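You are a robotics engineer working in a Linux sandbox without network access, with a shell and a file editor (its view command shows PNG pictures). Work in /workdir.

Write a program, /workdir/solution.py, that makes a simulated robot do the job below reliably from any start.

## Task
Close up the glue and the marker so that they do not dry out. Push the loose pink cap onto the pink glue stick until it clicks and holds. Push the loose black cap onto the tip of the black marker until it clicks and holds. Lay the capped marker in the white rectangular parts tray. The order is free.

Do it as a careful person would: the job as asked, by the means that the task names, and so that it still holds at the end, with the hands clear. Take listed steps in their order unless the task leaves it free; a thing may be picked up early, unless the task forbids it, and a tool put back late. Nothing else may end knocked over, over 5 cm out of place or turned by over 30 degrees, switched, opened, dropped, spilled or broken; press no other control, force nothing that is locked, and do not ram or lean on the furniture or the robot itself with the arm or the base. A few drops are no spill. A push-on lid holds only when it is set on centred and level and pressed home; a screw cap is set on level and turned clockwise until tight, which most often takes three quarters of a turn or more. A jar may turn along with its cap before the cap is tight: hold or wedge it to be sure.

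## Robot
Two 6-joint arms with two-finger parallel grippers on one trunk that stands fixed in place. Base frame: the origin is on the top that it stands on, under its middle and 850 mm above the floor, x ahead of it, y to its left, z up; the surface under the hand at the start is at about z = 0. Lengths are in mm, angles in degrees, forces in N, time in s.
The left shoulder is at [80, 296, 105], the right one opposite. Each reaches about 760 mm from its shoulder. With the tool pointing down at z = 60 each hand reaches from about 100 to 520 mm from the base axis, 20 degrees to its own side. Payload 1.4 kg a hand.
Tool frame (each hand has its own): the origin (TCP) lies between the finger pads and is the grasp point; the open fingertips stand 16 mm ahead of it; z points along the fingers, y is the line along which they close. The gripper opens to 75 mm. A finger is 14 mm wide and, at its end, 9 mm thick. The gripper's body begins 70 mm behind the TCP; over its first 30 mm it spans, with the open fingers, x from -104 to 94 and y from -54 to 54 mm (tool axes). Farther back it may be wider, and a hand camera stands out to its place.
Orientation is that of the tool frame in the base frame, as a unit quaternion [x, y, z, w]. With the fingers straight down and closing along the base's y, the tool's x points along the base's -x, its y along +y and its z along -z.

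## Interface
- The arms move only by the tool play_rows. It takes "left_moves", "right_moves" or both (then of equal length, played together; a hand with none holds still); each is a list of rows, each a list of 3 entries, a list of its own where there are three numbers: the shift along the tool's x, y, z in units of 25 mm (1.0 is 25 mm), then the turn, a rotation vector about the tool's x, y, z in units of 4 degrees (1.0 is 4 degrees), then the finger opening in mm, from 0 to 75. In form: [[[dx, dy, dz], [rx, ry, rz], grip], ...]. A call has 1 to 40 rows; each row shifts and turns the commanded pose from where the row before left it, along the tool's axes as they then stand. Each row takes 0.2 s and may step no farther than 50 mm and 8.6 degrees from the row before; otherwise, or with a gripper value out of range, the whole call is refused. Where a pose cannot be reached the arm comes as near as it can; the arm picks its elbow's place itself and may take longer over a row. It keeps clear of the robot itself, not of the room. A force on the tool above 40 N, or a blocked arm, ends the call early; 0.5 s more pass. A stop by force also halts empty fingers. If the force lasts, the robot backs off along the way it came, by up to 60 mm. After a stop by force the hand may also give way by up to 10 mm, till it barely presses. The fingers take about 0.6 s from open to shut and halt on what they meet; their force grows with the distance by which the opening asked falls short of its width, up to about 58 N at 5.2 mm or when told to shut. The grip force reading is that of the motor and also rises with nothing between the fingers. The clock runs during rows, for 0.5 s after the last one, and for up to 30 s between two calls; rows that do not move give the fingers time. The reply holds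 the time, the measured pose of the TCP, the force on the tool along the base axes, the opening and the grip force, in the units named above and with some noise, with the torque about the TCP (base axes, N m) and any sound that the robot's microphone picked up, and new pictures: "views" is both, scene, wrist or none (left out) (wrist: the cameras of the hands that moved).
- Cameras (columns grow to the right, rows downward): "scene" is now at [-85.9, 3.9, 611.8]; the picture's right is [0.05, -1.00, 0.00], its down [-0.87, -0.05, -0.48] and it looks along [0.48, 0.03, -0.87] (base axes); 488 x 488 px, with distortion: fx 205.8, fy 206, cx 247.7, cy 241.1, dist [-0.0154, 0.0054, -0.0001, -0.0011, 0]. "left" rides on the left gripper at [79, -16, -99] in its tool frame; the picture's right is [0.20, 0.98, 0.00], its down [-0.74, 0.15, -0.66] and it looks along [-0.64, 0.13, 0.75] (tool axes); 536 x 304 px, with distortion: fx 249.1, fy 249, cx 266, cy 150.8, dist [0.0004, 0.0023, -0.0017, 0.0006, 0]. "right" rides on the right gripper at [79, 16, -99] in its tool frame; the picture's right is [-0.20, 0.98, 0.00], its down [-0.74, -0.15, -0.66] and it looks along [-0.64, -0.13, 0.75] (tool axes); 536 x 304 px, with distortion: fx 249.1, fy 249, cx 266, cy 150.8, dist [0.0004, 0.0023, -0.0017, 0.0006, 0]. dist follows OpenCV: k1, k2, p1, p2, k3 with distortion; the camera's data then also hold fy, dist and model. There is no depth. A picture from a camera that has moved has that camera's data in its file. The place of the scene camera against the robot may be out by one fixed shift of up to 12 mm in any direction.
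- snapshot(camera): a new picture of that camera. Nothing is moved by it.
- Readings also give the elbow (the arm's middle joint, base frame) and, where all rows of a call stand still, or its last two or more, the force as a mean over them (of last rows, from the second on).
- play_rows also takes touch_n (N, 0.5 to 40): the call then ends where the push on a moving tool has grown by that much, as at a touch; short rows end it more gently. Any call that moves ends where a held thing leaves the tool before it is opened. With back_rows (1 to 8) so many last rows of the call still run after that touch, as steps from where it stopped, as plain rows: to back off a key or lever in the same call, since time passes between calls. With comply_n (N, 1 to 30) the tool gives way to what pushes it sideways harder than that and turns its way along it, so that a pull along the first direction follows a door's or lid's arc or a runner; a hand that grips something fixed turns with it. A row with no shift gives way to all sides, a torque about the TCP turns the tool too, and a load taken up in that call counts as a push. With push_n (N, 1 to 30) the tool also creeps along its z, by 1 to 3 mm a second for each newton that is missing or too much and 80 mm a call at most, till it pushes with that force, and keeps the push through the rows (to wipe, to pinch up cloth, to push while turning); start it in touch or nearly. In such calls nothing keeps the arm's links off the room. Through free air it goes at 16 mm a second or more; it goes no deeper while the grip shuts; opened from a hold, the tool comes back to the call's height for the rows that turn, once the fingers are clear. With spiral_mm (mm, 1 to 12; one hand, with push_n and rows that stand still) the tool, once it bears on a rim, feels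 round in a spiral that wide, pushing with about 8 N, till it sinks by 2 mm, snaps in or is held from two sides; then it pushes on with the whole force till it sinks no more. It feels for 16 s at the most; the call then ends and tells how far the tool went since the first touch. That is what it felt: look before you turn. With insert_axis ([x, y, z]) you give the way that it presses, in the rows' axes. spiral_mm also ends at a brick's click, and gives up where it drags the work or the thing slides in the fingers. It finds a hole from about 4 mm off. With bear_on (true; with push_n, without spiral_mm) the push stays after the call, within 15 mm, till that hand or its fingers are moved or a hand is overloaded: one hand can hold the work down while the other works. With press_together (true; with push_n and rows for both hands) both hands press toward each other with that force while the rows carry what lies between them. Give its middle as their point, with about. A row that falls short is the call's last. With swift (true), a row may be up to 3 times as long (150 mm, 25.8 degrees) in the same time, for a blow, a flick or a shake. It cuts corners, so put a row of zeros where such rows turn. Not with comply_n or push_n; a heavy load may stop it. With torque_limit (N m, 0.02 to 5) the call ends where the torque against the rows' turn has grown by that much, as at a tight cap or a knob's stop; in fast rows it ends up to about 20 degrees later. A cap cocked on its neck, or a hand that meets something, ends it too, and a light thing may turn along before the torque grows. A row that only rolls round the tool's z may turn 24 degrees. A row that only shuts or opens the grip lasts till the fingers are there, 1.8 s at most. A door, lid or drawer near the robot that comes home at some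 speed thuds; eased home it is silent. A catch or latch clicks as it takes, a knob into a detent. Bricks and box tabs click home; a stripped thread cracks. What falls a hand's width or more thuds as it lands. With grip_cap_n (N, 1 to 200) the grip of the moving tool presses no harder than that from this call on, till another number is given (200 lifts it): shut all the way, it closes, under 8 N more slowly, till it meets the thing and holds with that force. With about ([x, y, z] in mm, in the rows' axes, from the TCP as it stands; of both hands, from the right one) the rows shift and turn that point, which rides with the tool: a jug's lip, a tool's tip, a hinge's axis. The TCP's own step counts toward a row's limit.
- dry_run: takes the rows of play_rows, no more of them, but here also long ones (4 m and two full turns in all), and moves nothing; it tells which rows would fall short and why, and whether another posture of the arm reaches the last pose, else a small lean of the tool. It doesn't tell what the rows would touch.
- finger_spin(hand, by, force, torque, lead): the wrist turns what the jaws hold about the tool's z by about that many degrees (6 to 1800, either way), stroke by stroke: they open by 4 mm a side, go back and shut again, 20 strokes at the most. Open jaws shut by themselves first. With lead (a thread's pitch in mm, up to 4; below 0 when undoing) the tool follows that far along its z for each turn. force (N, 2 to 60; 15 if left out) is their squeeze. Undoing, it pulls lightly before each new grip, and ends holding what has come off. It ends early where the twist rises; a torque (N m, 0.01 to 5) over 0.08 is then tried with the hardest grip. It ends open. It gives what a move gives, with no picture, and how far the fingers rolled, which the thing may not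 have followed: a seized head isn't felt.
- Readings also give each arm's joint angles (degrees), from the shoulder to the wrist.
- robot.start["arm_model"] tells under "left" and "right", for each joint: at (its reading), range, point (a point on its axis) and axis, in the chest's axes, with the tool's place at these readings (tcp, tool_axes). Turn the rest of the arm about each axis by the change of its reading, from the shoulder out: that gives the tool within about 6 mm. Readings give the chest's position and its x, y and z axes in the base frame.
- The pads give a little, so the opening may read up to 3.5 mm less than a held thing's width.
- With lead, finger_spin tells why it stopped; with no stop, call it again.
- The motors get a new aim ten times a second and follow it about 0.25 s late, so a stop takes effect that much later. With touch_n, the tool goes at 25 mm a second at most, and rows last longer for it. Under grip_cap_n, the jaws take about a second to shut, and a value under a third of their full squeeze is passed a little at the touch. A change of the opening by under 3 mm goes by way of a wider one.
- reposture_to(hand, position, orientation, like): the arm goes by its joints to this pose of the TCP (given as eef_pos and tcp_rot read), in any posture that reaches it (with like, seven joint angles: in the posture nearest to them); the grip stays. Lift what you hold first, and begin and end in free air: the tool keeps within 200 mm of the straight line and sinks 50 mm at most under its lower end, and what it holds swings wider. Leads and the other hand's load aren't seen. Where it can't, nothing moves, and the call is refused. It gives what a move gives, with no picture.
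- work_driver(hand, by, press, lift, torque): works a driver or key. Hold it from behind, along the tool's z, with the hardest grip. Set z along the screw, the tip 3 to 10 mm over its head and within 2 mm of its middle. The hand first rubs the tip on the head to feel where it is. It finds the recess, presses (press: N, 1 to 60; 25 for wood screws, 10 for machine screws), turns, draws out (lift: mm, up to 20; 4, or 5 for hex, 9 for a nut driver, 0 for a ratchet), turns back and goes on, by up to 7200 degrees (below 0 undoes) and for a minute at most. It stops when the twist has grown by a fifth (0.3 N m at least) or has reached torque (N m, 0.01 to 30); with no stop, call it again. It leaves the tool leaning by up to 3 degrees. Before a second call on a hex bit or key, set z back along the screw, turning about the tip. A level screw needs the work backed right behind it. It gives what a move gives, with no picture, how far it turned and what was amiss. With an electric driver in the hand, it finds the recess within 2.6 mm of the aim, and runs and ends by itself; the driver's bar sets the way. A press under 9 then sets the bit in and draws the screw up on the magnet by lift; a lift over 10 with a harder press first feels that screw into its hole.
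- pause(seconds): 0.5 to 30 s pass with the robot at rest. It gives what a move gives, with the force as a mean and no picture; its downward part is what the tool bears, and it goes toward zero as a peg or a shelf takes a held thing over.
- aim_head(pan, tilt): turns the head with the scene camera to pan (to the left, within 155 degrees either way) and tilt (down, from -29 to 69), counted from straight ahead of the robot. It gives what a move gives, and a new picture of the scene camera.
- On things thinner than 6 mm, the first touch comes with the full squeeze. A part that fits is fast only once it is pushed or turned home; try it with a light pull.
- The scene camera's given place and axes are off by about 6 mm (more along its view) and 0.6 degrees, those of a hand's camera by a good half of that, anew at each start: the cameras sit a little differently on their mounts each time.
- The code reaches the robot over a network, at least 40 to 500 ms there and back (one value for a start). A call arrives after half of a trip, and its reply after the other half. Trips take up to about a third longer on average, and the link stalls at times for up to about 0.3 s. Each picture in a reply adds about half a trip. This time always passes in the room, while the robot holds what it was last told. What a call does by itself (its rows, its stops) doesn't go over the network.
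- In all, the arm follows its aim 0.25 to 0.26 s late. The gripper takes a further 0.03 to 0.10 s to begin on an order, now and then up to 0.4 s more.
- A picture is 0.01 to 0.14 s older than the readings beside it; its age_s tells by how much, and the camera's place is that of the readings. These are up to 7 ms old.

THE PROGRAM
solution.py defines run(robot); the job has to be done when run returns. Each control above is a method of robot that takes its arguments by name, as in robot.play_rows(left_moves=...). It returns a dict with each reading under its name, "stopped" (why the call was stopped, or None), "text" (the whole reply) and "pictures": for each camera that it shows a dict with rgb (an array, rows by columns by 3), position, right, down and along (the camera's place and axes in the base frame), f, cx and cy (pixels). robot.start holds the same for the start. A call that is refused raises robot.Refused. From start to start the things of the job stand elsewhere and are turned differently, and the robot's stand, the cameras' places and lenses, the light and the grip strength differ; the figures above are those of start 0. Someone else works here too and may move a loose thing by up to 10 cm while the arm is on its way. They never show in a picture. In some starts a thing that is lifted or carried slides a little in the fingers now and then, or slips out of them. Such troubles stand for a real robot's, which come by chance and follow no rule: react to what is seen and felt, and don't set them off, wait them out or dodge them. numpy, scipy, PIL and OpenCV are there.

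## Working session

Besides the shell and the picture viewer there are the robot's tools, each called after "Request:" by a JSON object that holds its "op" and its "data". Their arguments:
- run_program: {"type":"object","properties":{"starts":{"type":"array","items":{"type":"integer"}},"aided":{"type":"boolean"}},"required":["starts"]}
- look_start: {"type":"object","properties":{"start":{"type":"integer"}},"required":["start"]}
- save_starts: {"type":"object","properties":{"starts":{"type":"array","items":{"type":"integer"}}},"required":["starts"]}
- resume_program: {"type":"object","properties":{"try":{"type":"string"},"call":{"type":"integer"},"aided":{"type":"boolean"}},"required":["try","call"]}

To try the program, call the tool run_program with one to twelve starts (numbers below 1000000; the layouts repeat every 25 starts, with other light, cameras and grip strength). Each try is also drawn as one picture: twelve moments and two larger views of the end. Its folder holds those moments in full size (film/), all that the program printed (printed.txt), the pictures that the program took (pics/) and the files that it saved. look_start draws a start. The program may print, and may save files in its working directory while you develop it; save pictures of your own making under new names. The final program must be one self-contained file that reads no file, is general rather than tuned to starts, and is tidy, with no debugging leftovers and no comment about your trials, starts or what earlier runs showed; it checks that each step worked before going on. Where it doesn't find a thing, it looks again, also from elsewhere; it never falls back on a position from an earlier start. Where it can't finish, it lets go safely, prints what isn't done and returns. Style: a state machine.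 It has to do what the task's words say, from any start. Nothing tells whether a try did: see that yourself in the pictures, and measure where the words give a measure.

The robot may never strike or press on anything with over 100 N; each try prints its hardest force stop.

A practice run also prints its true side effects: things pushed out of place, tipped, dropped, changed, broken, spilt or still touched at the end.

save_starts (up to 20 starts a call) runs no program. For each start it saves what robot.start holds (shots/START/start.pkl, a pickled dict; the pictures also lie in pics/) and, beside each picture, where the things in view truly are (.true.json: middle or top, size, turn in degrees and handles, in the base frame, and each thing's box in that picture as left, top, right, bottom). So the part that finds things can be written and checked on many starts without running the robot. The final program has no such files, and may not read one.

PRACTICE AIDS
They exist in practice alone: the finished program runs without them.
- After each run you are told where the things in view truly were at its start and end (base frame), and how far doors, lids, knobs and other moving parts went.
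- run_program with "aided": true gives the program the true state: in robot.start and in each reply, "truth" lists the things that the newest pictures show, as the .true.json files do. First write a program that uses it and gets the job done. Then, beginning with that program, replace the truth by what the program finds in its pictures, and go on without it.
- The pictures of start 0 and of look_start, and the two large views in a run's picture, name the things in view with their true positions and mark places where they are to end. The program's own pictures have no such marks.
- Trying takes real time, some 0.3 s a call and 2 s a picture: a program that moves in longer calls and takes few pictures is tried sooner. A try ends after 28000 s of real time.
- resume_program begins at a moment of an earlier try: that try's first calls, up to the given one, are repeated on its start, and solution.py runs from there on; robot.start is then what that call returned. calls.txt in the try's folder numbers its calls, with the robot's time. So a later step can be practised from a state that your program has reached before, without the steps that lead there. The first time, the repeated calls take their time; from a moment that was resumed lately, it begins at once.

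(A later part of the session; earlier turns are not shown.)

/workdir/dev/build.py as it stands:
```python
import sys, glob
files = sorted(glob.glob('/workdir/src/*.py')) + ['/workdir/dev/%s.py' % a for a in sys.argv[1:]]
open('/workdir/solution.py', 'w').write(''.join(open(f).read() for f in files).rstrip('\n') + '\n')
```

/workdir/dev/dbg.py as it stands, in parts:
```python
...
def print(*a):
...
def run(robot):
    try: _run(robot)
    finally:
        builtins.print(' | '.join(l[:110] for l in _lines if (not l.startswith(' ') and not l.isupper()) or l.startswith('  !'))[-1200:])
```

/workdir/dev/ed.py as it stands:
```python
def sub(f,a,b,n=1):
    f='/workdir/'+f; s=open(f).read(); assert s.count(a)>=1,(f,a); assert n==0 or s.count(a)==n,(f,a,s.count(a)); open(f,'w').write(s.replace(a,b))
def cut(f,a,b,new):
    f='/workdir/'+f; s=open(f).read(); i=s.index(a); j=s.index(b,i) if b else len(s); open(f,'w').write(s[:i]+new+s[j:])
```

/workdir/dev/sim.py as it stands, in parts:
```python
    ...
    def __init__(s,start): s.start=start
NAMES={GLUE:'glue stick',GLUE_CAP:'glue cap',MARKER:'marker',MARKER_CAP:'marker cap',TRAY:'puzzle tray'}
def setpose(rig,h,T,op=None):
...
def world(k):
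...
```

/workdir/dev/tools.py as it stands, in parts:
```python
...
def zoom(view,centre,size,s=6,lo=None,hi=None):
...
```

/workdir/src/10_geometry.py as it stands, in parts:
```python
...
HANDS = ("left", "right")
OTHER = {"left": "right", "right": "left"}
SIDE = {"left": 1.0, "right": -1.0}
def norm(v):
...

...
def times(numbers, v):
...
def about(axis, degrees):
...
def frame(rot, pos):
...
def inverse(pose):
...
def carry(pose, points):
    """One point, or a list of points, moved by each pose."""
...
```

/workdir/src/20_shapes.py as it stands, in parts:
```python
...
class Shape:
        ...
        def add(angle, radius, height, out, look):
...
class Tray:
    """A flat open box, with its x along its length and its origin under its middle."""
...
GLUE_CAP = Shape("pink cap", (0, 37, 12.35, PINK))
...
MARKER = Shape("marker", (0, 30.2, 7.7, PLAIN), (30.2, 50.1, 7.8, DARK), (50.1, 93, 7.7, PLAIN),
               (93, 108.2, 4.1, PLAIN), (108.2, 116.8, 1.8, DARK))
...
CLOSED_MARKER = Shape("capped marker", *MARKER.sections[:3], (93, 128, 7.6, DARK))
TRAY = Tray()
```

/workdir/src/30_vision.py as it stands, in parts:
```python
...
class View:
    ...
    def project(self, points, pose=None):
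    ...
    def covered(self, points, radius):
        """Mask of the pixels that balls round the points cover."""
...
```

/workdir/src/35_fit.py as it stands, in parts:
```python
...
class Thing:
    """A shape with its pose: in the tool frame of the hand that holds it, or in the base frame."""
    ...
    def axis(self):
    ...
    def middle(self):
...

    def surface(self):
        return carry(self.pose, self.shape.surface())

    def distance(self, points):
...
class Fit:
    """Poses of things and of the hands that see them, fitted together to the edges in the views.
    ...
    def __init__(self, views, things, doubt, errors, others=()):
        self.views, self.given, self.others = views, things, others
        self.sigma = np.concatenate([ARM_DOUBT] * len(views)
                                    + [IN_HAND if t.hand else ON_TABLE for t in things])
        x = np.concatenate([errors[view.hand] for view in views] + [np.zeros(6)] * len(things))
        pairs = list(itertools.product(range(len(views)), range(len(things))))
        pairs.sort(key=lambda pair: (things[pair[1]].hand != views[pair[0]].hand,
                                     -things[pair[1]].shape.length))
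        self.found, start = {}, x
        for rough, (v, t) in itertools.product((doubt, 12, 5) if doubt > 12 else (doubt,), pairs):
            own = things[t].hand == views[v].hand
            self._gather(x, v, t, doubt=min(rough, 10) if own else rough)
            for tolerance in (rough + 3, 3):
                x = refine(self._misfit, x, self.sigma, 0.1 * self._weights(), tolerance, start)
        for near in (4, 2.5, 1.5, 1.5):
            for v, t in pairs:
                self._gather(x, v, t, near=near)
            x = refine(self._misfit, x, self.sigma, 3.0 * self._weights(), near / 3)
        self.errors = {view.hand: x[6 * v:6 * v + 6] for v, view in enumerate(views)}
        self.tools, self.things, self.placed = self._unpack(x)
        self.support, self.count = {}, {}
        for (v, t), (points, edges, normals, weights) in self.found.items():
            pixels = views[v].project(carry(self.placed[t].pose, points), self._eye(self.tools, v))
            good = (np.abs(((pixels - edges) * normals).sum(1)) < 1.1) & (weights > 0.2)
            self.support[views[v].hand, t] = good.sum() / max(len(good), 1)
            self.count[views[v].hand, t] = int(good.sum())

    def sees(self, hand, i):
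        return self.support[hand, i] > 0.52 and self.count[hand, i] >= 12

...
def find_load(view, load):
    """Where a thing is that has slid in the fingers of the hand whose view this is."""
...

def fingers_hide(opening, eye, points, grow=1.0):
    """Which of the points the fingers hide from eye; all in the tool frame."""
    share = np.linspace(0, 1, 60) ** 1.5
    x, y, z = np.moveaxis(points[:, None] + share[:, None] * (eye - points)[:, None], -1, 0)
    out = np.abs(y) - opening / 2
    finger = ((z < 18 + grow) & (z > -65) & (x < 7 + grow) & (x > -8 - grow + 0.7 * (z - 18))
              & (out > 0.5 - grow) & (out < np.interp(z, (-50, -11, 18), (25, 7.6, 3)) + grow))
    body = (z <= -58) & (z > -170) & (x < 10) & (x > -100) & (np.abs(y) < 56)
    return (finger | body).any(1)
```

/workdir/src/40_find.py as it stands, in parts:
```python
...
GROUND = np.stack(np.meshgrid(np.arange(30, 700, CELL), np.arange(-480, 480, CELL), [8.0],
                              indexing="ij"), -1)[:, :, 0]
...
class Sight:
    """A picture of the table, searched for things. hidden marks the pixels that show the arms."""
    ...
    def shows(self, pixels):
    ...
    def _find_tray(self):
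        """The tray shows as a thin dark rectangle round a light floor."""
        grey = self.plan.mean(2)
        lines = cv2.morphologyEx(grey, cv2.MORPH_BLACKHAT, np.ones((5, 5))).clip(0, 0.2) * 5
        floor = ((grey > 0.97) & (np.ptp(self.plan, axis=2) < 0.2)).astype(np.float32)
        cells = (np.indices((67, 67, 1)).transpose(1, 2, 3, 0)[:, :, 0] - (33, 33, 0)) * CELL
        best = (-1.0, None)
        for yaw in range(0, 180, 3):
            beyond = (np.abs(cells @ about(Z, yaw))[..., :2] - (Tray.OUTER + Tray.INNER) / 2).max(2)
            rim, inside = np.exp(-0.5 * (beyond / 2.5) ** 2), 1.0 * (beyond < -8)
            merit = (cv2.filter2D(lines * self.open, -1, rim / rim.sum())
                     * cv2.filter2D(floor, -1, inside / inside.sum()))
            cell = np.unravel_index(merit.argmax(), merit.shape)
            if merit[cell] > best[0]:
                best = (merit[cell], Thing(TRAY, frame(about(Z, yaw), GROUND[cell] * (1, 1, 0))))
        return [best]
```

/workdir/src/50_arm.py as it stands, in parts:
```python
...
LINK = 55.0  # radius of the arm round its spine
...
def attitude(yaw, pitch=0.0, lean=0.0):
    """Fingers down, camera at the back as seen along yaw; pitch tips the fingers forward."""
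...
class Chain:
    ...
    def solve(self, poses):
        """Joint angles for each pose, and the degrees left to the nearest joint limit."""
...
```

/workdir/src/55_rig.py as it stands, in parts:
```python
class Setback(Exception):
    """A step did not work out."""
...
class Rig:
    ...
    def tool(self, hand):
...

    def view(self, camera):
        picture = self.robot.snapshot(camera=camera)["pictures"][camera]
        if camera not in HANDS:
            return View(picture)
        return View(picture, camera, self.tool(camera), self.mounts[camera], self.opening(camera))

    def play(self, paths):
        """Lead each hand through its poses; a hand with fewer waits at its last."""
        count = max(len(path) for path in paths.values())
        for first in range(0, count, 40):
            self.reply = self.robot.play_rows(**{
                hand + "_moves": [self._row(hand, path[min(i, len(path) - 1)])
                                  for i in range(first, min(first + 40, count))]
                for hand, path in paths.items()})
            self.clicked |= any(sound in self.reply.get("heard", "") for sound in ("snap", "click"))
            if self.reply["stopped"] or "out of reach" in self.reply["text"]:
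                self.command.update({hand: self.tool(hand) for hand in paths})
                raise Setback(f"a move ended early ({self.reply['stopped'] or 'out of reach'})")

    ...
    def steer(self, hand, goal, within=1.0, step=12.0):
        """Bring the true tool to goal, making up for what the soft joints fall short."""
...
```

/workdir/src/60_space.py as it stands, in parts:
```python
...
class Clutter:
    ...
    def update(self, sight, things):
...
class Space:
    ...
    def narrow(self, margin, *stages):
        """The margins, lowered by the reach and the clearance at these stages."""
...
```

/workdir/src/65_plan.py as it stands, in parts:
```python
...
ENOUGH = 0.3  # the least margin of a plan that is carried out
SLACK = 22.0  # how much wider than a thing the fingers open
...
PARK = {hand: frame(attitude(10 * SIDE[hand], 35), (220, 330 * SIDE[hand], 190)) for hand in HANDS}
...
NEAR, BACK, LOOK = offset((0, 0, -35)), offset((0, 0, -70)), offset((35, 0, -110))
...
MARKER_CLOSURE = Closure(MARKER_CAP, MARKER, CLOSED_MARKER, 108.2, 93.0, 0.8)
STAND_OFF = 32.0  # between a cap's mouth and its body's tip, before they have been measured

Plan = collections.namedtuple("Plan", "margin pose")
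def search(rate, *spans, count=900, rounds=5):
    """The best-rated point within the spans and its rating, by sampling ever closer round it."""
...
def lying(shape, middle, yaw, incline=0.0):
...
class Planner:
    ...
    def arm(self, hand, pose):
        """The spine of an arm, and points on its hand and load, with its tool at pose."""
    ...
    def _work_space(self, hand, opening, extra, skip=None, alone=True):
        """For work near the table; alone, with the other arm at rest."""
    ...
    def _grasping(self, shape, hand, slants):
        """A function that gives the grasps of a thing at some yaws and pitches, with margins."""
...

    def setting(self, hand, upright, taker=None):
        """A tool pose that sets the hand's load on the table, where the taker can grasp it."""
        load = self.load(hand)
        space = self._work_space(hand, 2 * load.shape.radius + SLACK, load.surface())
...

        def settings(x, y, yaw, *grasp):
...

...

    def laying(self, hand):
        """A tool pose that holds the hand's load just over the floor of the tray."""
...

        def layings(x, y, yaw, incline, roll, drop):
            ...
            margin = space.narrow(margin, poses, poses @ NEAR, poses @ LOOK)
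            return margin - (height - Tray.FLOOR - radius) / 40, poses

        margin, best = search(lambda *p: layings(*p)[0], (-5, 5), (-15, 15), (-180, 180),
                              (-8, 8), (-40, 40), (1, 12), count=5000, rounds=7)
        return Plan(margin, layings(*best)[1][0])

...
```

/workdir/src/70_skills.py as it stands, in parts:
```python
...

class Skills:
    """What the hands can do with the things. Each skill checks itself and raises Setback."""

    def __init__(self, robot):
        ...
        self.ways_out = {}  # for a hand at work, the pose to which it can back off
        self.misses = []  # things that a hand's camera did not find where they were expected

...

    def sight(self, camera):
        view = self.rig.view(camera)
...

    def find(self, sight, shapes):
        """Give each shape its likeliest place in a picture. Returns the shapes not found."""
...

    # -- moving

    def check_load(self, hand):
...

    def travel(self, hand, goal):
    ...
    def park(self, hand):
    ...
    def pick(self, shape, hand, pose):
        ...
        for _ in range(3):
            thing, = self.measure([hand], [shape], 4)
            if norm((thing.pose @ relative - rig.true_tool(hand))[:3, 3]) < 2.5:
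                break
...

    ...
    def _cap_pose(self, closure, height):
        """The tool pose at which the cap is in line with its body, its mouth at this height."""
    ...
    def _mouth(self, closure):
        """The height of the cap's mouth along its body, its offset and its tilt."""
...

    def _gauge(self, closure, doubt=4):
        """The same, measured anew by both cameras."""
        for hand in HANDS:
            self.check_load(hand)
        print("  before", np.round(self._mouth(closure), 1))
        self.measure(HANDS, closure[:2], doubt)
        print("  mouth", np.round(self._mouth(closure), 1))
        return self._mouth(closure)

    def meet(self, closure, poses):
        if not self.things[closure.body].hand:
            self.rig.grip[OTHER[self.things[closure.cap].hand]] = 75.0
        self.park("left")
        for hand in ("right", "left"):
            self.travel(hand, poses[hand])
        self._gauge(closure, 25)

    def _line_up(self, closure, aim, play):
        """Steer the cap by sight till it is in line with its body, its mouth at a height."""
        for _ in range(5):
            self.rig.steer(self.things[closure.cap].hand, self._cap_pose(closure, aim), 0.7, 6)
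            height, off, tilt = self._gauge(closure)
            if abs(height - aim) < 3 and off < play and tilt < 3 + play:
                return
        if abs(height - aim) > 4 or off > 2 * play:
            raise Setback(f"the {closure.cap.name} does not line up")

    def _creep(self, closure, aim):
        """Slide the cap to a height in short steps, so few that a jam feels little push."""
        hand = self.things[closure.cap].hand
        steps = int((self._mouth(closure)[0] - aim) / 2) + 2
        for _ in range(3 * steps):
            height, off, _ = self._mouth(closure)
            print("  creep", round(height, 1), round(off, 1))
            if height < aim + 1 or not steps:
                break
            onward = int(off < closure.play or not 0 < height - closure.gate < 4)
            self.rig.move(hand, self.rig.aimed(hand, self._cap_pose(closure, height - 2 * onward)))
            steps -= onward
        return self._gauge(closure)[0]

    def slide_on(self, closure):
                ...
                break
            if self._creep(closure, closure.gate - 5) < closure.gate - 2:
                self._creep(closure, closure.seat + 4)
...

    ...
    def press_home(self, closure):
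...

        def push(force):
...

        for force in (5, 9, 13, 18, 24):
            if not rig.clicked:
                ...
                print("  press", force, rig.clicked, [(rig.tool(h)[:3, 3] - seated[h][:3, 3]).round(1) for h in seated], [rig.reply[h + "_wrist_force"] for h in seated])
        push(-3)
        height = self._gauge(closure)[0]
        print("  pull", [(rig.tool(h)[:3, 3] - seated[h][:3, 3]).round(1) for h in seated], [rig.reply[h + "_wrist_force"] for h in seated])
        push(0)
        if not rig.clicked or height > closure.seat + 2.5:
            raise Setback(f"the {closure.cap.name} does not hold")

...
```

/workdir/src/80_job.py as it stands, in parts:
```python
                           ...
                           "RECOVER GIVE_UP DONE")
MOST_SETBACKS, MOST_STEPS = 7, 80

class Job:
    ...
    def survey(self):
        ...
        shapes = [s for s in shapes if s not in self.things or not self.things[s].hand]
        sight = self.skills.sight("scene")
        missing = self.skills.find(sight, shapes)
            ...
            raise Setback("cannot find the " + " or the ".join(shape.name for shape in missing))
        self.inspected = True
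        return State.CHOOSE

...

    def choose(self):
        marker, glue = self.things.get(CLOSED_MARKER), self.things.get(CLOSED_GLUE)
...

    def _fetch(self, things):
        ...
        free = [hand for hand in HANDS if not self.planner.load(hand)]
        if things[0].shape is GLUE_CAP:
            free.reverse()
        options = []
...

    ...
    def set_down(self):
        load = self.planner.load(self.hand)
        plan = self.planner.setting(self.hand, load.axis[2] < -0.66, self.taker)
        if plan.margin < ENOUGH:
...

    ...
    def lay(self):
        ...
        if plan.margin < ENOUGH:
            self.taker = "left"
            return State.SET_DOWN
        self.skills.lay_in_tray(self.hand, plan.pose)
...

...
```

```bash
cd /workdir/dev && cat > e_tmp.py <<'E'
from ed import *
f='src/35_fit.py'
sub(f,"self.support, self.count = {}, {}","self.support, self.count, self.poor = {}, {}, set()")
sub(f,'''            self.count[views[v].hand, t] = int(good.sum())
''','''            self.count[views[v].hand, t] = int(good.sum())
            if len(good) > 20 and good.mean() < (0.85 if things[t].shape is TRAY else 0.66):
                self.poor.add((views[v].hand, t))
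''')
sub(f,'''def fingers_hide(''','''def best_fit(views, things, doubt, errors, others):
    """A Fit or, where that is poor, the best of several from other starts."""
    fit = Fit(views, things, doubt, errors, others)
    things = list(things)
    for view, (i, thing) in itertools.product(views, enumerate(things)):
        if thing.hand == view.hand and (view.hand, i) in fit.poor:
            things[i] = find_load(view, thing)
    for nudge in (0 * X, 10 * X, -10 * X, 10 * Y, -10 * Y)[:5 if len(views) == 1 else 1]:
        if fit.poor:
            nudged = {hand: error + np.r_[nudge, 0, 0, 0] for hand, error in errors.items()}
            fit = max(fit, Fit(views, things, max(doubt, 20), nudged, others), key=Fit.merit)
    return fit


def fingers_hide(''')

f='src/40_find.py'
cut(f,"        best = (-1.0, None)\n        for yaw in range(0, 180, 3)",None,'''        rim, found = (Tray.OUTER + Tray.INNER) / 2, []
        for yaw in range(0, 180, 3):
            local = (cells @ about(Z, yaw))[..., :2]
            walls = [np.exp(-0.5 * ((sign * local[..., way] - rim[way]) / 2.5) ** 2)
                     * (np.abs(local[..., 1 - way]) < rim[1 - way])
                     for way in (0, 1) for sign in (1, -1)]
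            inside = 1.0 * (np.abs(local) < rim - 8).all(-1)
            merit = np.prod([cv2.filter2D(lines, -1, wall / wall.sum()).clip(0.02) ** 0.25
                             for wall in walls], axis=0)
            merit *= cv2.filter2D(floor, -1, inside / inside.sum())
            cell = np.unravel_index(merit.argmax(), merit.shape)
            found.append((merit[cell], Thing(TRAY, frame(about(Z, yaw), GROUND[cell] * (1, 1, 0)))))
        return sorted(found, key=lambda entry: -entry[0])


''')
sub(f,"np.ones((5, 5))).clip(0, 0.2) * 5\n","np.ones((5, 5))).clip(0, 0.15) / 0.15\n        lines *= self.open\n")
sub(f,"floor = ((grey > 0.97) & (np.ptp(self.plan, axis=2) < 0.2)).astype(np.float32)","floor = np.interp(grey, (0.8, 1.0), (0, 1)) * (np.ptp(self.plan, axis=2) < 0.2)")

f='src/55_rig.py'
sub(f,'''        picture = self.robot.snapshot(camera=camera)["pictures"][camera]
''','''        picture = self._listen(self.robot.snapshot(camera=camera))["pictures"][camera]
''')
sub(f,'''    def view(self''','''    def _listen(self, reply):
        self.clicked |= any(sound in reply.get("heard", "") for sound in ("snap", "click"))
        return reply

    def view(self''')
sub(f,'''            self.clicked |= any(sound in self.reply.get("heard", "") for sound in ("snap", "click"))
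''','''            self._listen(self.reply)
''')

f='src/65_plan.py'
sub(f,"STAND_OFF = 32.0","STAND_OFF = 44.0")
cut(f,"    def setting(","    def laying(",'''    def setting(self, hand, taker=None):
        """A tool pose that sets the hand's load on the table, where the taker can grasp it.

        The load is stood up if that can be done; else it is laid down, to sink flat when let go.
        """
        load = self.load(hand)
        shape = load.shape
        space = self._work_space(hand, 2 * shape.radius + SLACK, load.surface())
        grasps = taker and self._grasping(shape, taker, None)

        def settings(upright, x, y, yaw, incline, *grasp):
            place = times(x, X) + times(y, Y)
            if upright:
                thing = released = Thing(shape, frame(about(Z, yaw), place))
            else:
                thing = lying(shape, place + shape.radius * Z, yaw)
                lift = shape.length / 2 * np.abs(np.sin(np.radians(incline)))
                released = lying(shape, thing.middle + times(lift, Z), yaw, incline)
            poses = released.pose @ inverse(load.pose)
            margin = grasps(thing, *grasp)[0] if taker else np.ones(len(x))
            margin = space.narrow(margin, poses, poses @ NEAR, poses @ LOOK)
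            return margin - norm(place - (290, 40, 0)) / 1000 - np.abs(incline) / 120, poses

        for upright in (False,) if shape in (MARKER, CLOSED_MARKER) else (True, False):
            margin, best = search(lambda *p: settings(upright, *p)[0], (170, 420), (-180, 260),
                                  (-180, 180), (-35, 35), (-180, 180), (-32, 46), count=8000)
            if margin > ENOUGH:
                break
        return Plan(margin, settings(upright, *best)[1][0])

''')
sub(f,"(-8, 8), (-40, 40), (1, 12), count=5000","(-20, 20), (-40, 40), (3, 14), count=6000")
sub(f,"/ 40, poses","/ 60, poses")

f='src/70_skills.py'
cut(f,"    def sight(self","    # -- moving",'''    def _sight(self, camera):
        view = self.rig.view(camera)
        hidden = np.zeros(view.rgb.shape[:2], bool)
        for hand in HANDS:
            spine, points = self.planner.arm(hand, self.rig.tool(hand))
            if hand != camera:
                hidden |= view.covered(spine, LINK + 15)
            hidden |= view.covered(points, 8 if hand == camera else 14)
        return Sight(view, hidden, [chain.base for chain in self.rig.chains.values()])

    def _candidates(self, sight, shape):
        """Rated places of a thing in a picture. It may also still be where it is hidden now."""
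        known, found = self.things.get(shape), []
        if known and sight.shows(sight.view.project(known.surface())).mean() < 0.7:
            found.append((SURE + 0.1, known))
        for merit, thing in sight.find(shape):
            if merit > 0.15:
                merit += 0.15 * (thing.upright != (shape in (MARKER, CLOSED_MARKER)))
                merit += 0.1 * bool(known and known.matches(thing))
                found.append((merit - 0.15 * sum(map(thing.matches, self.misses)), thing))
        return found

    def _settle(self, candidates, shapes):
        """Give each shape its likeliest place that no other has. Returns their merits."""
        merits = {}
        for shape in shapes:
            self.things.pop(shape, None)
        for merit, thing in sorted(candidates, key=lambda entry: -entry[0]):
            if merit > 0.35 and thing.shape not in self.things and not self._taken(thing):
                self.things[thing.shape], merits[thing.shape] = thing, merit
        return merits

    def _taken(self, thing):
        return any(other.distance(thing.surface()).min() < -1 or other.distance(thing.middle) < 8
                   for other in self.things.values()
                   if not other.hand and TRAY not in (other.shape, thing.shape))

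    def survey(self, shapes):
        """Find things from the head. While one is in doubt, move the arms and look again."""
        candidates, unsure = [], shapes
        for cameras, poses in LOOKOUTS:
            for hand, pose in poses.items():
                self.travel(hand, pose)
            for camera in cameras:
                sight = self._sight(camera)
                candidates += [entry for shape in unsure for entry in self._candidates(sight, shape)]
                merits = self._settle(candidates, shapes)
                print("  found", camera, [(t.shape.name, round(float(merits[s]), 2), t.middle.round().tolist(), t.axis.round(1).tolist()) for s, t in self.things.items() if s in merits])
                unsure = [shape for shape in shapes if merits.get(shape, 0) < SURE]
                if camera == "scene":
                    self.planner.clutter.update(sight, [t for t in self.things.values() if not t.hand])
            if not unsure:
                break
        if not self.misses and not unsure:
            self.misses += 3 * [thing for merit, thing in candidates
                                if thing.shape is not TRAY and not self._taken(thing)]
        for shape in shapes:
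            if shape not in self.things:
                raise Setback(f"the {shape.name} is nowhere to be seen")

    def measure(self, hands, shapes, doubt):
        """Fit things to new pictures of these hands' cameras."""
        things = [self.things[shape] for shape in shapes]
        others = [thing for thing in self.things.values() if not thing.hand and thing not in things]
        fit = best_fit(list(map(self.rig.view, hands)), things, doubt, self.rig.errors, others)
        for i, thing in enumerate(things):
            if not any(fit.sees(hand, i) for hand in hands):
                if not thing.hand:
                    self.misses.append(self.things.pop(thing.shape))
                raise Setback(f"the {thing.shape.name} is not where it was expected")
        self.rig.errors.update(fit.errors)
        self.things.update(zip(shapes, fit.things))
        return fit

''')
sub(f,'''

class Skills:''','''ASIDE = {hand: frame(attitude(75 * SIDE[hand], 20), (130, 540 * SIDE[hand], 280)) for hand in HANDS}
PEERING = {hand: frame(attitude(-40 * SIDE[hand], 0), (240, 170 * SIDE[hand], 230)) for hand in HANDS}

# The cameras that search the table, in turn, and where the hands go for it.
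LOOKOUTS = ((["scene"], {}), (["scene"], PARK), (["scene"], ASIDE), (HANDS, PEERING))
SURE = 0.6  # the merit of a find that ends the search


class Skills:''')
sub(f,"# things that a hand's camera did not find where they were expected","# look-alikes, and finds that a hand's camera did not bear out")
sub(f,"            thing, = self.measure([hand], [shape], 4)\n","            thing, = self.measure([hand], [shape], 4).placed\n")
cut(f,"    def _gauge(","    def _line_up(",'''    def _gauge(self, closure, doubt=4):
        """Measure cap and body with both cameras. Returns how many of these four views are good."""
        for hand in HANDS:
            self.check_load(hand)
        fit = self.measure(HANDS, closure[:2], doubt)
        print("  mouth", np.round(self._mouth(closure), 1))
        return sum(fit.sees(hand, i) for hand in HANDS for i in (0, 1))

    def _gauged_mouth(self, closure):
        if self._gauge(closure) < 4 and self._gauge(closure, 12) < 3:
            raise Setback(f"the {closure.cap.name} is not seen from both sides")
        return self._mouth(closure)

    def meet(self, closure, poses):
        """Bring the hands to their poses, and the cap nearer till both cameras see both things."""
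        rig, hand, tip = self.rig, self.things[closure.cap].hand, closure.body.length
        if not self.things[closure.body].hand:
            rig.grip[OTHER[hand]] = 75.0
        self.park("left")
        for side in ("right", "left"):
            self.travel(side, poses[side])
        self.ways_out[hand], doubt = [poses[hand]], 45
        for gap in (26, 16, 13, 10, 8):
            views = self._gauge(closure, doubt)
            if views == 4:
                return
            if views == 3:
                doubt = 20
            elif doubt > 20:
                rig.errors.update({side: np.zeros(6) for side in HANDS})
            rig.steer(hand, self._cap_pose(closure, tip + gap), step=8)
        raise Setback(f"the {closure.cap.name} is not seen from both sides")

''')
sub(f,"height, off, tilt = self._gauge(closure)","height, off, tilt = self._gauged_mouth(closure)")
sub(f,"return self._gauge(closure)[0]","return self._gauged_mouth(closure)[0]")
sub(f,"        height = self._gauge(closure)[0]","        height = self._gauged_mouth(closure)[0]")
sub(f,"for force in (5, 9, 13, 18, 24):","for force in (5, 9, 13, 18, 24, 30):")
sub(f,"push(-3)","push(-4 if rig.clicked else -9)")
sub(f,"if not rig.clicked or height > closure.seat + 2.5:","if height > closure.seat + (3.5 if rig.clicked else 1.5):")
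sub(f,"            print(\"  creep\"","            print(\"  creep\"")
sub(f,'''            onward = int(off < closure.play or not 0 < height - closure.gate < 4)
''','''            onward = int(off < closure.play or not 0 < height - closure.gate < 3)
''')
sub(f,"self._creep(closure, closure.gate - 5) < closure.gate - 2","self._creep(closure, closure.gate - 6) < closure.gate - 2.5")

sub('src/35_fit.py','''    def surface(self):
        return carry(self.pose''','''    def matches(self, other):
        return (self.shape is other.shape and self.upright == other.upright
                and norm(self.middle - other.middle) < 25)

    def surface(self):
        return carry(self.pose''')

f='src/80_job.py'
cut(f,"        sight = self.skills.sight(","        self.inspected = True","        self.skills.survey(shapes)\n")
sub(f,"self.planner.setting(self.hand, load.axis[2] < -0.66, self.taker)","self.planner.setting(self.hand, self.taker)")
sub(f,'''            self.taker = "left"
''','''            self.taker = self._tray_hand()
''')
sub(f,'''    def choose(self):''','''    def _tray_hand(self):
        return "left" if self.things[TRAY].middle[1] > 0 else "right"

    def choose(self):''')
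sub(f,"        if things[0].shape is GLUE_CAP:\n","        if things[0].shape is GLUE_CAP or (things[0].shape is CLOSED_MARKER\n                                           and self._tray_hand() == \"right\"):\n")
E
python e_tmp.py; python build.py dbg; cat > t10.py <<'E'
# detector check on saved starts
from sim import *
for k in range(int(sys.argv[1]),int(sys.argv[2])):
    try: rig,things,P,S,T=world(k)
    except KeyError: continue
    if k==0: print([ (rig.chains[h].solve(p[h])[1].round()) for p in (ASIDE,PEERING) for h in HANDS])
    c=S.find(TRAY); t=np.array((T.get('puzzle tray') or T['piece tray']).get('centre') or T['piece tray']['top']); e=[norm((x.middle-t)[:2]) for m,x in c]
    wrong=max([m for (m,x),d in zip(c,e) if d>30],default=0)
    print(f'{k}:{c[0][0]:.2f}/{e[0]:.0f}/{wrong:.2f}',end=' ',flush=True)
E
export OMP_NUM_THREADS=1; python t10.py 0 30 > /tmp/o1 & python t10.py 30 65 > /tmp/o2; wait; cat /tmp/o1 /tmp/o2
```

```text
[array([-5.]), array([-5.]), array([-12.]), array([-12.])]
0:0.32/4/0.22 1:0.86/12/0.20 2:0.40/2/0.23 3:0.53/9/0.16 4:0.65/11/0.19 5:0.63/18/0.31 6:0.57/7/0.25 7:0.35/11/0.17 8:0.46/18/0.24 9:0.81/14/0.25 10:0.50/12/0.18 11:0.69/8/0.19 12:0.89/17/0.23 13:0.57/3/0.14 14:0.68/9/0.00 15:0.76/2/0.24 16:0.46/3/0.23 17:0.88/11/0.32 18:0.23/16/0.20 19:0.80/16/0.19 20:0.64/19/0.00 21:0.36/13/0.17 22:0.49/21/0.17 23:0.53/6/0.00 24:0.63/10/0.22 25:0.43/4/0.25 26:0.81/9/0.17 27:0.48/4/0.22 28:0.61/14/0.18 29:0.65/8/0.26 30:0.81/15/0.31 31:0.44/2/0.17 32:0.19/19/0.14 33:0.52/9/0.24 34:0.71/13/0.19 35:0.44/13/0.17 36:0.67/16/0.19 37:0.81/6/0.17 38:0.37/3/0.14 39:0.83/11/0.28 40:0.58/11/0.23 41:0.60/12/0.24 42:0.88/13/0.24 43:0.29/14/0.19 44:0.85/4/0.20 45:0.66/11/0.23 46:0.60/8/0.22 47:0.49/10/0.21 48:0.58/13/0.21 49:0.60/30/0.28 50:0.54/9/0.22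 51:0.72/16/0.25 52:0.52/16/0.21 53:0.56/16/0.18 54:0.70/11/0.23 55:0.79/12/0.25 56:0.29/16/0.18 57:0.15/559/0.15 58:0.67/21/0.26 59:0.81/8/0.20 60:0.38/12/0.16 61:0.68/7/0.17 62:0.82/15/0.21 63:0.68/4/0.18 64:0.73/17/0.25 
```

```bash
cd /workdir/dev && cat > e_tmp.py <<'E'
from ed import *
f='src/40_find.py'
sub(f,'''            merit = np.prod([cv2.filter2D(lines, -1, wall / wall.sum()).clip(0.02) ** 0.25
                             for wall in walls], axis=0)
''','''            merit = np.mean([np.sqrt(cv2.filter2D(lines, -1, wall / wall.sum()).clip(0))
                             for wall in walls], axis=0) ** 2
''')
sub(f,"np.ones((5, 5))).clip(0, 0.15) / 0.15","np.ones((5, 5))).clip(0, 0.12) / 0.12")
E
python e_tmp.py; export OMP_NUM_THREADS=1; python t10.py 0 30 > /tmp/o1 & python t10.py 30 65 > /tmp/o2; wait; cat /tmp/o1 /tmp/o2 | tr ' ' '\n' | awk -F'[:/]' 'NF==4 && ($2<0.62 || $4>0.38)' | tr '\n' ' '; cat > t27.py <<'E'
from sim import *
rig,things,P,S,T=world(0); ch=rig.chains['left']
for a,p in ((attitude(75,20),(130,540,280)),(attitude(70,40),(130,520,260)),(attitude(70,40),(130,500,240)),(attitude(-40,0),(240,170,230)),(attitude(-40,15),(240,170,190)),(attitude(-40,20),(230,160,200))):
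    print(*[x.round() for x in ch.solve(frame(a,p))])
ims=[]
for k in (57,32,18,0):
    rig,things,P,S,T=world(k); t=np.array(T['piece tray'].get('centre') or T['piece tray']['top']); ims.append(zoom(S.view,S.view.project(t),(70,70),4))
cv2.imwrite('/tmp/a.png',np.hstack(ims))
E
python t27.py
```

```text
0:0.40/4/0.28 2:0.48/2/0.29 3:0.61/9/0.21 5:0.67/18/0.39 7:0.47/12/0.21 8:0.52/18/0.31 10:0.58/12/0.25 16:0.54/3/0.29 18:0.33/16/0.28 21:0.45/13/0.21 22:0.56/21/0.19 25:0.51/4/0.29 27:0.53/4/0.26 31:0.55/2/0.20 32:0.26/19/0.19 33:0.59/9/0.31 35:0.53/11/0.22 38:0.48/3/0.19 43:0.38/14/0.30 47:0.56/10/0.23 52:0.58/16/0.26 56:0.42/16/0.20 57:0.20/221/0.20 60:0.48/12/0.22 [[-74.  -3.  69.  93.  90.   1.]] [-5.]
[[-74. -28. 100.  68.  88.  -3.]] [20.]
[[-71. -34. 107.  67.  89.  -1.]] [21.]
[[ 37.   3.  77. 100.  90.  -3.]] [-12.]
[[ 36. -13. 100.  78.  89.  -4.]] [10.]
[[ 39. -17. 102.  76.  90.  -0.]] [12.]
```

View /tmp/a.png

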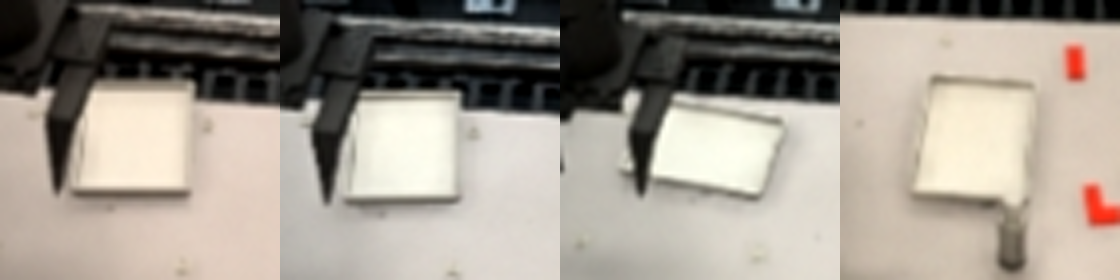

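```bash
cd /workdir/dev && cat > e_tmp.py <<'E'
from ed import *
sub('src/40_find.py',"axis=0) ** 2\n            merit *=","axis=0) ** 1.5\n            merit *=")
f='src/70_skills.py'
sub(f,"attitude(75 * SIDE[hand], 20), (130, 540 * SIDE[hand], 280)","attitude(70 * SIDE[hand], 40), (130, 500 * SIDE[hand], 240)")
sub(f,"attitude(-40 * SIDE[hand], 0), (240, 170 * SIDE[hand], 230)","attitude(-40 * SIDE[hand], 18), (230, 160 * SIDE[hand], 195)")
sub('src/80_job.py',"MOST_SETBACKS, MOST_STEPS = 7, 80","MOST_SETBACKS, MOST_STEPS = 8, 90")
sub('dev/dbg.py',"[-1200:]","[-700:]")
sub('dev/dbg.py',"l[:110] for l in _lines if (not l.startswith(' ') and not l.isupper()) or l.startswith('  !')","l[:70] for l in _lines if not l.startswith((' ', 'mount')) and not l.isupper()")
E
python e_tmp.py; python build.py dbg; cp -r ../src ../bak/src_018
```

```text
(no output)
```

Request:
{"op": "run_program", "data": {"starts": [4,6,0,8,9], "aided": true}}

```text
start 4: the program ran to its end; ended at 247 s after 120 calls; force stops 0; side effects: glue stick/cap is still touched; picture: runs/018_start4/film.png
truly, at the start (base frame, mm): glue stick middle [159.0, 36.0, 44.0], turned -120.0 degrees; marker middle [290.0, 129.0, 8.0], turned 0.0 degrees; piece tray top [556.0, 65.0, 6.0], turned -156.0 degrees; coffee spoon middle [445.0, 343.0, 93.0], turned -111.0 degrees; marker cap middle [320.0, 191.0, 18.0], turned -90.0 degrees; suction tool middle [525.0, -358.0, 60.0], turned -152.0 degrees; cup lid middle [457.0, 390.0, 120.0], turned -100.0 degrees; lid stopper middle [438.0, 398.0, 132.0], turned to 0.0 degrees (shut 0.0, open 80.0); stepped puzzle piece middle [411.0, -162.0, 3.0], turned -174.0 degrees; cup middle [452.0, 382.0, 76.0], turned -100.0 degrees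; cup pallet middle [250.0, -355.0, 25.0], turned -90.0 degrees; lid stopper middle [555.0, 379.0, 132.0], turned to 0.0 degrees (shut 0.0, open 80.0); puzzle tile middle [435.0, -109.0, 3.0], turned -84.0 degrees; glue cap middle [270.0, -140.0, 19.0], turned -90.0 degrees; coffee spoon middle [596.0, 352.0, 93.0], turned -67.0 degrees; cup lid middle [570.0, 393.0, 120.0], turned -54.0 degrees
truly, at the end (base frame, mm): glue stick middle [159.0, 36.0, 44.0], turned -120.0 degrees; marker middle [543.0, 82.0, 14.0], turned -43.0 degrees; piece tray top [556.0, 65.0, 6.0], turned -155.0 degrees; glue cap middle [159.0, 36.0, 145.0], turned -11.0 degrees; L-shaped puzzle piece middle [399.0, -64.0, 3.0], turned -172.0 degrees; marker cap middle [509.0, 43.0, 14.0], turned 116.0 degrees; coffee spoon middle [445.0, 343.0, 93.0], turned -111.0 degrees; cup pallet middle [250.0, -355.0, 25.0], turned -90.0 degrees; puzzle tray middle [556.0, 65.0, 8.0], turned -155.0 degrees; lid stopper middle [438.0, 398.0, 132.0], turned to 0.0 degrees (shut 0.0, open 80.0)
truly, parts that move: lid stopper turns from 0 (shut) to 80 (open) degrees: 0 at the start, 0 to 0 on the way, 0 at the end; lid stopper turns from 0 (shut) to 80 (open) degrees: 0 at the start, 0 to 0 on the way, 0 at the end; lid stopper turns from 0 (shut) to 80 (open) degrees: 0 at the start, 0 to 0 on the way, 0 at the end; lid stopper turns from 0 (shut) to 80 (open) degrees: 0 at the start, 0 to 0 on the way, 0 at the end
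MEET: a move ended early (out of reach) | RECOVER: a move ended early (out of reach) | RECOVER: a move ended early (out of reach) | RECOVER: a move ended early (out of reach) | RECOVER: a move ended early (out of reach) | RECOVER: a move ended early (out of reach) | RECOVER: a move ended early (out of reach) | RECOVER: a move ended early (out of reach) | end State.GIVE_UP

start 6: the program ran to its end; ended at 661 s after 370 calls; force stops 0; side effects: none; picture: runs/018_start6/film.png
truly, at the start (base frame, mm): glue stick middle [303.0, -30.0, 44.0], turned -14.0 degrees; marker middle [290.0, 129.0, 8.0], turned 0.0 degrees; piece tray top [554.0, 145.0, 4.0], turned -100.0 degrees; coffee spoon middle [445.0, 343.0, 93.0], turned -111.0 degrees; marker cap middle [320.0, 191.0, 18.0], turned -90.0 degrees; suction tool middle [525.0, -358.0, 60.0], turned -152.0 degrees; cup lid middle [457.0, 390.0, 120.0], turned -100.0 degrees; stepped puzzle piece middle [411.0, -162.0, 3.0], turned -174.0 degrees; lid stopper middle [438.0, 398.0, 132.0], turned to 0.0 degrees (shut 0.0, open 80.0); cup middle [452.0, 382.0, 76.0], turned -100.0 degrees; cup pallet middle [250.0, -355.0, 25.0], turned -90.0 degrees; puzzle tray middle [554.0, 145.0, 6.0], turned -100.0 degrees; puzzle tile middle [435.0, -109.0, 3.0], turned -84.0 degrees; lid stopper middle [555.0, 379.0, 132.0], turned to 0.0 degrees (shut 0.0, open 80.0); glue cap middle [270.0, -140.0, 19.0], turned -90.0 degrees; coffee spoon middle [596.0, 352.0, 93.0], turned -67.0 degrees
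truly, at the end (base frame, mm): glue stick middle [303.0, -29.0, 44.0], turned -15.0 degrees; marker middle [563.0, 149.0, 13.0], turned 145.0 degrees; piece tray top [551.0, 146.0, 4.0], turned -100.0 degrees; cup pallet middle [250.0, -355.0, 25.0], turned -90.0 degrees; lid stopper middle [438.0, 398.0, 132.0], turned to 0.0 degrees (shut 0.0, open 80.0); coffee spoon middle [445.0, 343.0, 93.0], turned -111.0 degrees; cup lid middle [457.0, 390.0, 120.0], turned -100.0 degrees; cup middle [452.0, 382.0, 76.0], turned -100.0 degrees; cup lid middle [451.0, 494.0, 120.0], turned 141.0 degrees; stepped puzzle piece middle [411.0, -162.0, 3.0], turned -174.0 degrees; lid stopper middle [460.0, 513.0, 132.0], turned to 0.0 degrees (shut 0.0, open 80.0); glue cap middle [303.0, -29.0, 85.0], turned -141.0 degrees; suction tool middle [525.0, -358.0, 60.0], turned -152.0 degrees; lid stopper middle [555.0, 379.0, 132.0], turned to 0.0 degrees (shut 0.0, open 80.0); puzzle tile middle [435.0, -109.0, 3.0], turned -84.0 degrees; cup pallet middle [510.0, 444.0, 26.0], turned -90.0 degrees
truly, parts that move: lid stopper turns from 0 (shut) to 80 (open) degrees: 0 at the start, 0 to 0 on the way, 0 at the end; lid stopper turns from 0 (shut) to 80 (open) degrees: 0 at the start, 0 to 0 on the way, 0 at the end; lid stopper turns from 0 (shut) to 80 (open) degrees: 0 at the start, 0 to 0 on the way, 0 at the end; lid stopper turns from 0 (shut) to 80 (open) degrees: 0 at the start, 0 to 0 on the way, 0 at the end
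SLIDE_ON: the black cap does not go on | PICK: the pink cap is not where it was expected | end State.DONE

start 0: the program ran to its end; ended at 414 s after 186 calls; force stops 0; side effects: none; picture: runs/018_start0/film.png
truly, at the start (base frame, mm): glue stick middle [336.0, 17.0, 44.0], turned -61.0 degrees; marker middle [290.0, 129.0, 8.0], turned 0.0 degrees; piece tray top [470.0, 57.0, 6.0], turned 178.0 degrees; coffee spoon middle [445.0, 343.0, 93.0], turned -111.0 degrees; marker cap middle [320.0, 191.0, 18.0], turned -90.0 degrees; suction tool middle [525.0, -358.0, 60.0], turned -152.0 degrees; cup lid middle [457.0, 390.0, 120.0], turned -100.0 degrees; stepped puzzle piece middle [411.0, -162.0, 3.0], turned -174.0 degrees; lid stopper middle [438.0, 398.0, 132.0], turned to 0.0 degrees (shut 0.0, open 80.0); cup pallet middle [250.0, -355.0, 25.0], turned -90.0 degrees; cup middle [452.0, 382.0, 76.0], turned -100.0 degrees; puzzle tray middle [470.0, 57.0, 8.0], turned 178.0 degrees; puzzle tile middle [435.0, -109.0, 3.0], turned -84.0 degrees; glue cap middle [270.0, -140.0, 19.0], turned -90.0 degrees; lid stopper middle [555.0, 379.0, 132.0], turned to 0.0 degrees (shut 0.0, open 80.0); coffee spoon middle [596.0, 352.0, 93.0], turned -67.0 degrees
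truly, at the end (base frame, mm): glue stick middle [339.0, 18.0, 44.0], turned -61.0 degrees; marker middle [477.0, 57.0, 14.0], turned -122.0 degrees; piece tray top [470.0, 57.0, 6.0], turned 178.0 degrees; cup pallet middle [250.0, -355.0, 25.0], turned -90.0 degrees; coffee spoon middle [445.0, 343.0, 93.0], turned -111.0 degrees; lid stopper middle [438.0, 398.0, 132.0], turned to 0.0 degrees (shut 0.0, open 80.0); cup lid middle [457.0, 390.0, 120.0], turned -100.0 degrees; cup middle [452.0, 382.0, 76.0], turned -100.0 degrees; cup lid middle [451.0, 494.0, 120.0], turned 141.0 degrees; lid stopper middle [460.0, 513.0, 132.0], turned to 0.0 degrees (shut 0.0, open 80.0); stepped puzzle piece middle [411.0, -162.0, 3.0], turned -174.0 degrees; suction tool middle [525.0, -358.0, 60.0], turned -152.0 degrees; lid stopper middle [555.0, 379.0, 132.0], turned to 0.0 degrees (shut 0.0, open 80.0); glue cap middle [339.0, 18.0, 85.0], turned 12.0 degrees; cup pallet middle [510.0, 444.0, 26.0], turned -90.0 degrees; cup lid middle [570.0, 393.0, 120.0], turned -54.0 degrees
truly, parts that move: lid stopper turns from 0 (shut) to 80 (open) degrees: 0 at the start, 0 to 0 on the way, 0 at the end; lid stopper turns from 0 (shut) to 80 (open) degrees: 0 at the start, 0 to 0 on the way, 0 at the end; lid stopper turns from 0 (shut) to 80 (open) degrees: 0 at the start, 0 to 0 on the way, 0 at the end; lid stopper turns from 0 (shut) to 80 (open) degrees: 0 at the start, 0 to 0 on the way, 0 at the end
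MEET: a move ended early (stopped in row 9 (left hand): the held thing | RECOVER: the marker is not in the left hand | end State.DONE

start 8: the program ran to its end; ended at 376 s after 196 calls; force stops 0; side effects: none; picture: runs/018_start8/film.png
truly, at the start (base frame, mm): glue stick middle [309.0, 33.0, 44.0], turned 144.0 degrees; marker middle [290.0, 179.0, 8.0], turned 0.0 degrees; piece tray top [441.0, 264.0, 6.0], turned 117.0 degrees; coffee spoon middle [445.0, 393.0, 93.0], turned -111.0 degrees; puzzle tray middle [441.0, 264.0, 8.0], turned 117.0 degrees; suction tool middle [525.0, -308.0, 60.0], turned -152.0 degrees; marker cap middle [320.0, 241.0, 18.0], turned -90.0 degrees; cup lid middle [457.0, 440.0, 120.0], turned -100.0 degrees; lid stopper middle [438.0, 448.0, 132.0], turned to 0.0 degrees (shut 0.0, open 80.0); cup middle [452.0, 432.0, 76.0], turned -100.0 degrees; cup pallet middle [250.0, -305.0, 25.0], turned -90.0 degrees; lid stopper middle [555.0, 429.0, 132.0], turned to 0.0 degrees (shut 0.0, open 80.0); stepped puzzle piece middle [411.0, -112.0, 3.0], turned -174.0 degrees; cup lid middle [570.0, 443.0, 120.0], turned -54.0 degrees; coffee spoon middle [596.0, 402.0, 93.0], turned -67.0 degrees; cup middle [573.0, 434.0, 76.0], turned -54.0 degrees
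truly, at the end (base frame, mm): glue stick middle [310.0, 34.0, 44.0], turned 143.0 degrees; marker middle [445.0, 261.0, 14.0], turned 57.0 degrees; piece tray top [441.0, 264.0, 6.0], turned 117.0 degrees; cup pallet middle [250.0, -305.0, 25.0], turned -90.0 degrees; coffee spoon middle [445.0, 393.0, 93.0], turned -111.0 degrees; lid stopper middle [438.0, 448.0, 132.0], turned to 0.0 degrees (shut 0.0, open 80.0); marker cap middle [402.0, 291.0, 15.0], turned -123.0 degrees; cup lid middle [457.0, 440.0, 120.0], turned -100.0 degrees; cup middle [452.0, 432.0, 76.0], turned -100.0 degrees; puzzle tray middle [441.0, 264.0, 8.0], turned 117.0 degrees; suction tool middle [525.0, -308.0, 60.0], turned -152.0 degrees; cup lid middle [451.0, 544.0, 120.0], turned 141.0 degrees; glue cap middle [310.0, 34.0, 85.0], turned -51.0 degrees; stepped puzzle piece middle [411.0, -112.0, 3.0], turned -174.0 degrees; lid stopper middle [460.0, 563.0, 132.0], turned to 0.0 degrees (shut 0.0, open 80.0); lid stopper middle [555.0, 429.0, 132.0], turned to 0.0 degrees (shut 0.0, open 80.0)
truly, parts that move: lid stopper turns from 0 (shut) to 80 (open) degrees: 0 at the start, 0 to 0 on the way, 0 at the end; lid stopper turns from 0 (shut) to 80 (open) degrees: 0 at the start, 0 to 0 on the way, 0 at the end; lid stopper turns from 0 (shut) to 80 (open) degrees: 0 at the start, 0 to 0 on the way, 0 at the end; lid stopper turns from 0 (shut) to 80 (open) degrees: 0 at the start, 0 to 0 on the way, 0 at the end
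LAY: a move ended early (stopped in row 9 (left hand): the held thing  | RECOVER: the capped marker is not in the left hand | end State.DONE

start 9: the program ran to its end; ended at 298 s after 114 calls; force stops 0; side effects: marker is still touched; marker/cap is still touched; picture: runs/018_start9/film.png
truly, at the start (base frame, mm): glue stick middle [320.0, 62.0, 44.0], turned -97.0 degrees; marker middle [290.0, 179.0, 8.0], turned 0.0 degrees; piece tray top [506.0, 122.0, 4.0], turned 168.0 degrees; coffee spoon middle [445.0, 393.0, 93.0], turned -111.0 degrees; marker cap middle [320.0, 241.0, 18.0], turned -90.0 degrees; suction tool middle [525.0, -308.0, 60.0], turned -152.0 degrees; cup lid middle [457.0, 440.0, 120.0], turned -100.0 degrees; lid stopper middle [438.0, 448.0, 132.0], turned to 0.0 degrees (shut 0.0, open 80.0); cup middle [452.0, 432.0, 76.0], turned -100.0 degrees; cup pallet middle [250.0, -305.0, 25.0], turned -90.0 degrees; lid stopper middle [555.0, 429.0, 132.0], turned to 0.0 degrees (shut 0.0, open 80.0); cup lid middle [570.0, 443.0, 120.0], turned -54.0 degrees; stepped puzzle piece middle [411.0, -112.0, 3.0], turned -174.0 degrees; cup middle [573.0, 434.0, 76.0], turned -54.0 degrees; puzzle tray middle [506.0, 122.0, 6.0], turned 168.0 degrees; cup pallet middle [510.0, 494.0, 26.0], turned -90.0 degrees
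truly, at the end (base frame, mm): glue stick middle [320.0, 62.0, 44.0], turned -97.0 degrees; marker middle [243.0, 328.0, 172.0], turned 95.0 degrees; piece tray top [506.0, 122.0, 4.0], turned 168.0 degrees; marker cap middle [192.0, -135.0, 159.0], turned -110.0 degrees; glue cap middle [270.0, -90.0, 19.0], turned -90.0 degrees; cup pallet middle [250.0, -305.0, 25.0], turned -90.0 degrees; coffee spoon middle [445.0, 393.0, 93.0], turned -111.0 degrees; lid stopper middle [438.0, 448.0, 132.0], turned to 0.0 degrees (shut 0.0, open 80.0); cup lid middle [457.0, 440.0, 120.0], turned -100.0 degrees; stepped puzzle piece middle [411.0, -112.0, 3.0], turned -174.0 degrees; cup middle [452.0, 432.0, 76.0], turned -100.0 degrees; L-shaped puzzle piece middle [399.0, -14.0, 3.0], turned -172.0 degrees; puzzle tile middle [435.0, -59.0, 3.0], turned -84.0 degrees; coffee spoon middle [416.0, 577.0, 93.0], turned 128.0 degrees; cup lid middle [451.0, 544.0, 120.0], turned 141.0 degrees; cup middle [446.0, 552.0, 76.0], turned 141.0 degrees
truly, parts that move: lid stopper turns from 0 (shut) to 80 (open) degrees: 0 at the start, 0 to 0 on the way, 0 at the end; lid stopper turns from 0 (shut) to 80 (open) degrees: 0 at the start, 0 to 0 on the way, 0 at the end; lid stopper turns from 0 (shut) to 80 (open) degrees: 0 at the start, 0 to 0 on the way, 0 at the end; lid stopper turns from 0 (shut) to 80 (open) degrees: 0 at the start, 0 to 0 on the way, 0 at the end
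SLIDE_ON: the black cap does not go on | MEET: there is no room to put on the black cap | MEET: there is no room to put on the black cap | MEET: there is no room to put on the black cap | MEET: there is no room to put on the black cap | MEET: there is no room to put on the black cap | MEET: there is no room to put on the black cap | MEET: there is no room to put on the black cap | end State.GIVE_UP
```

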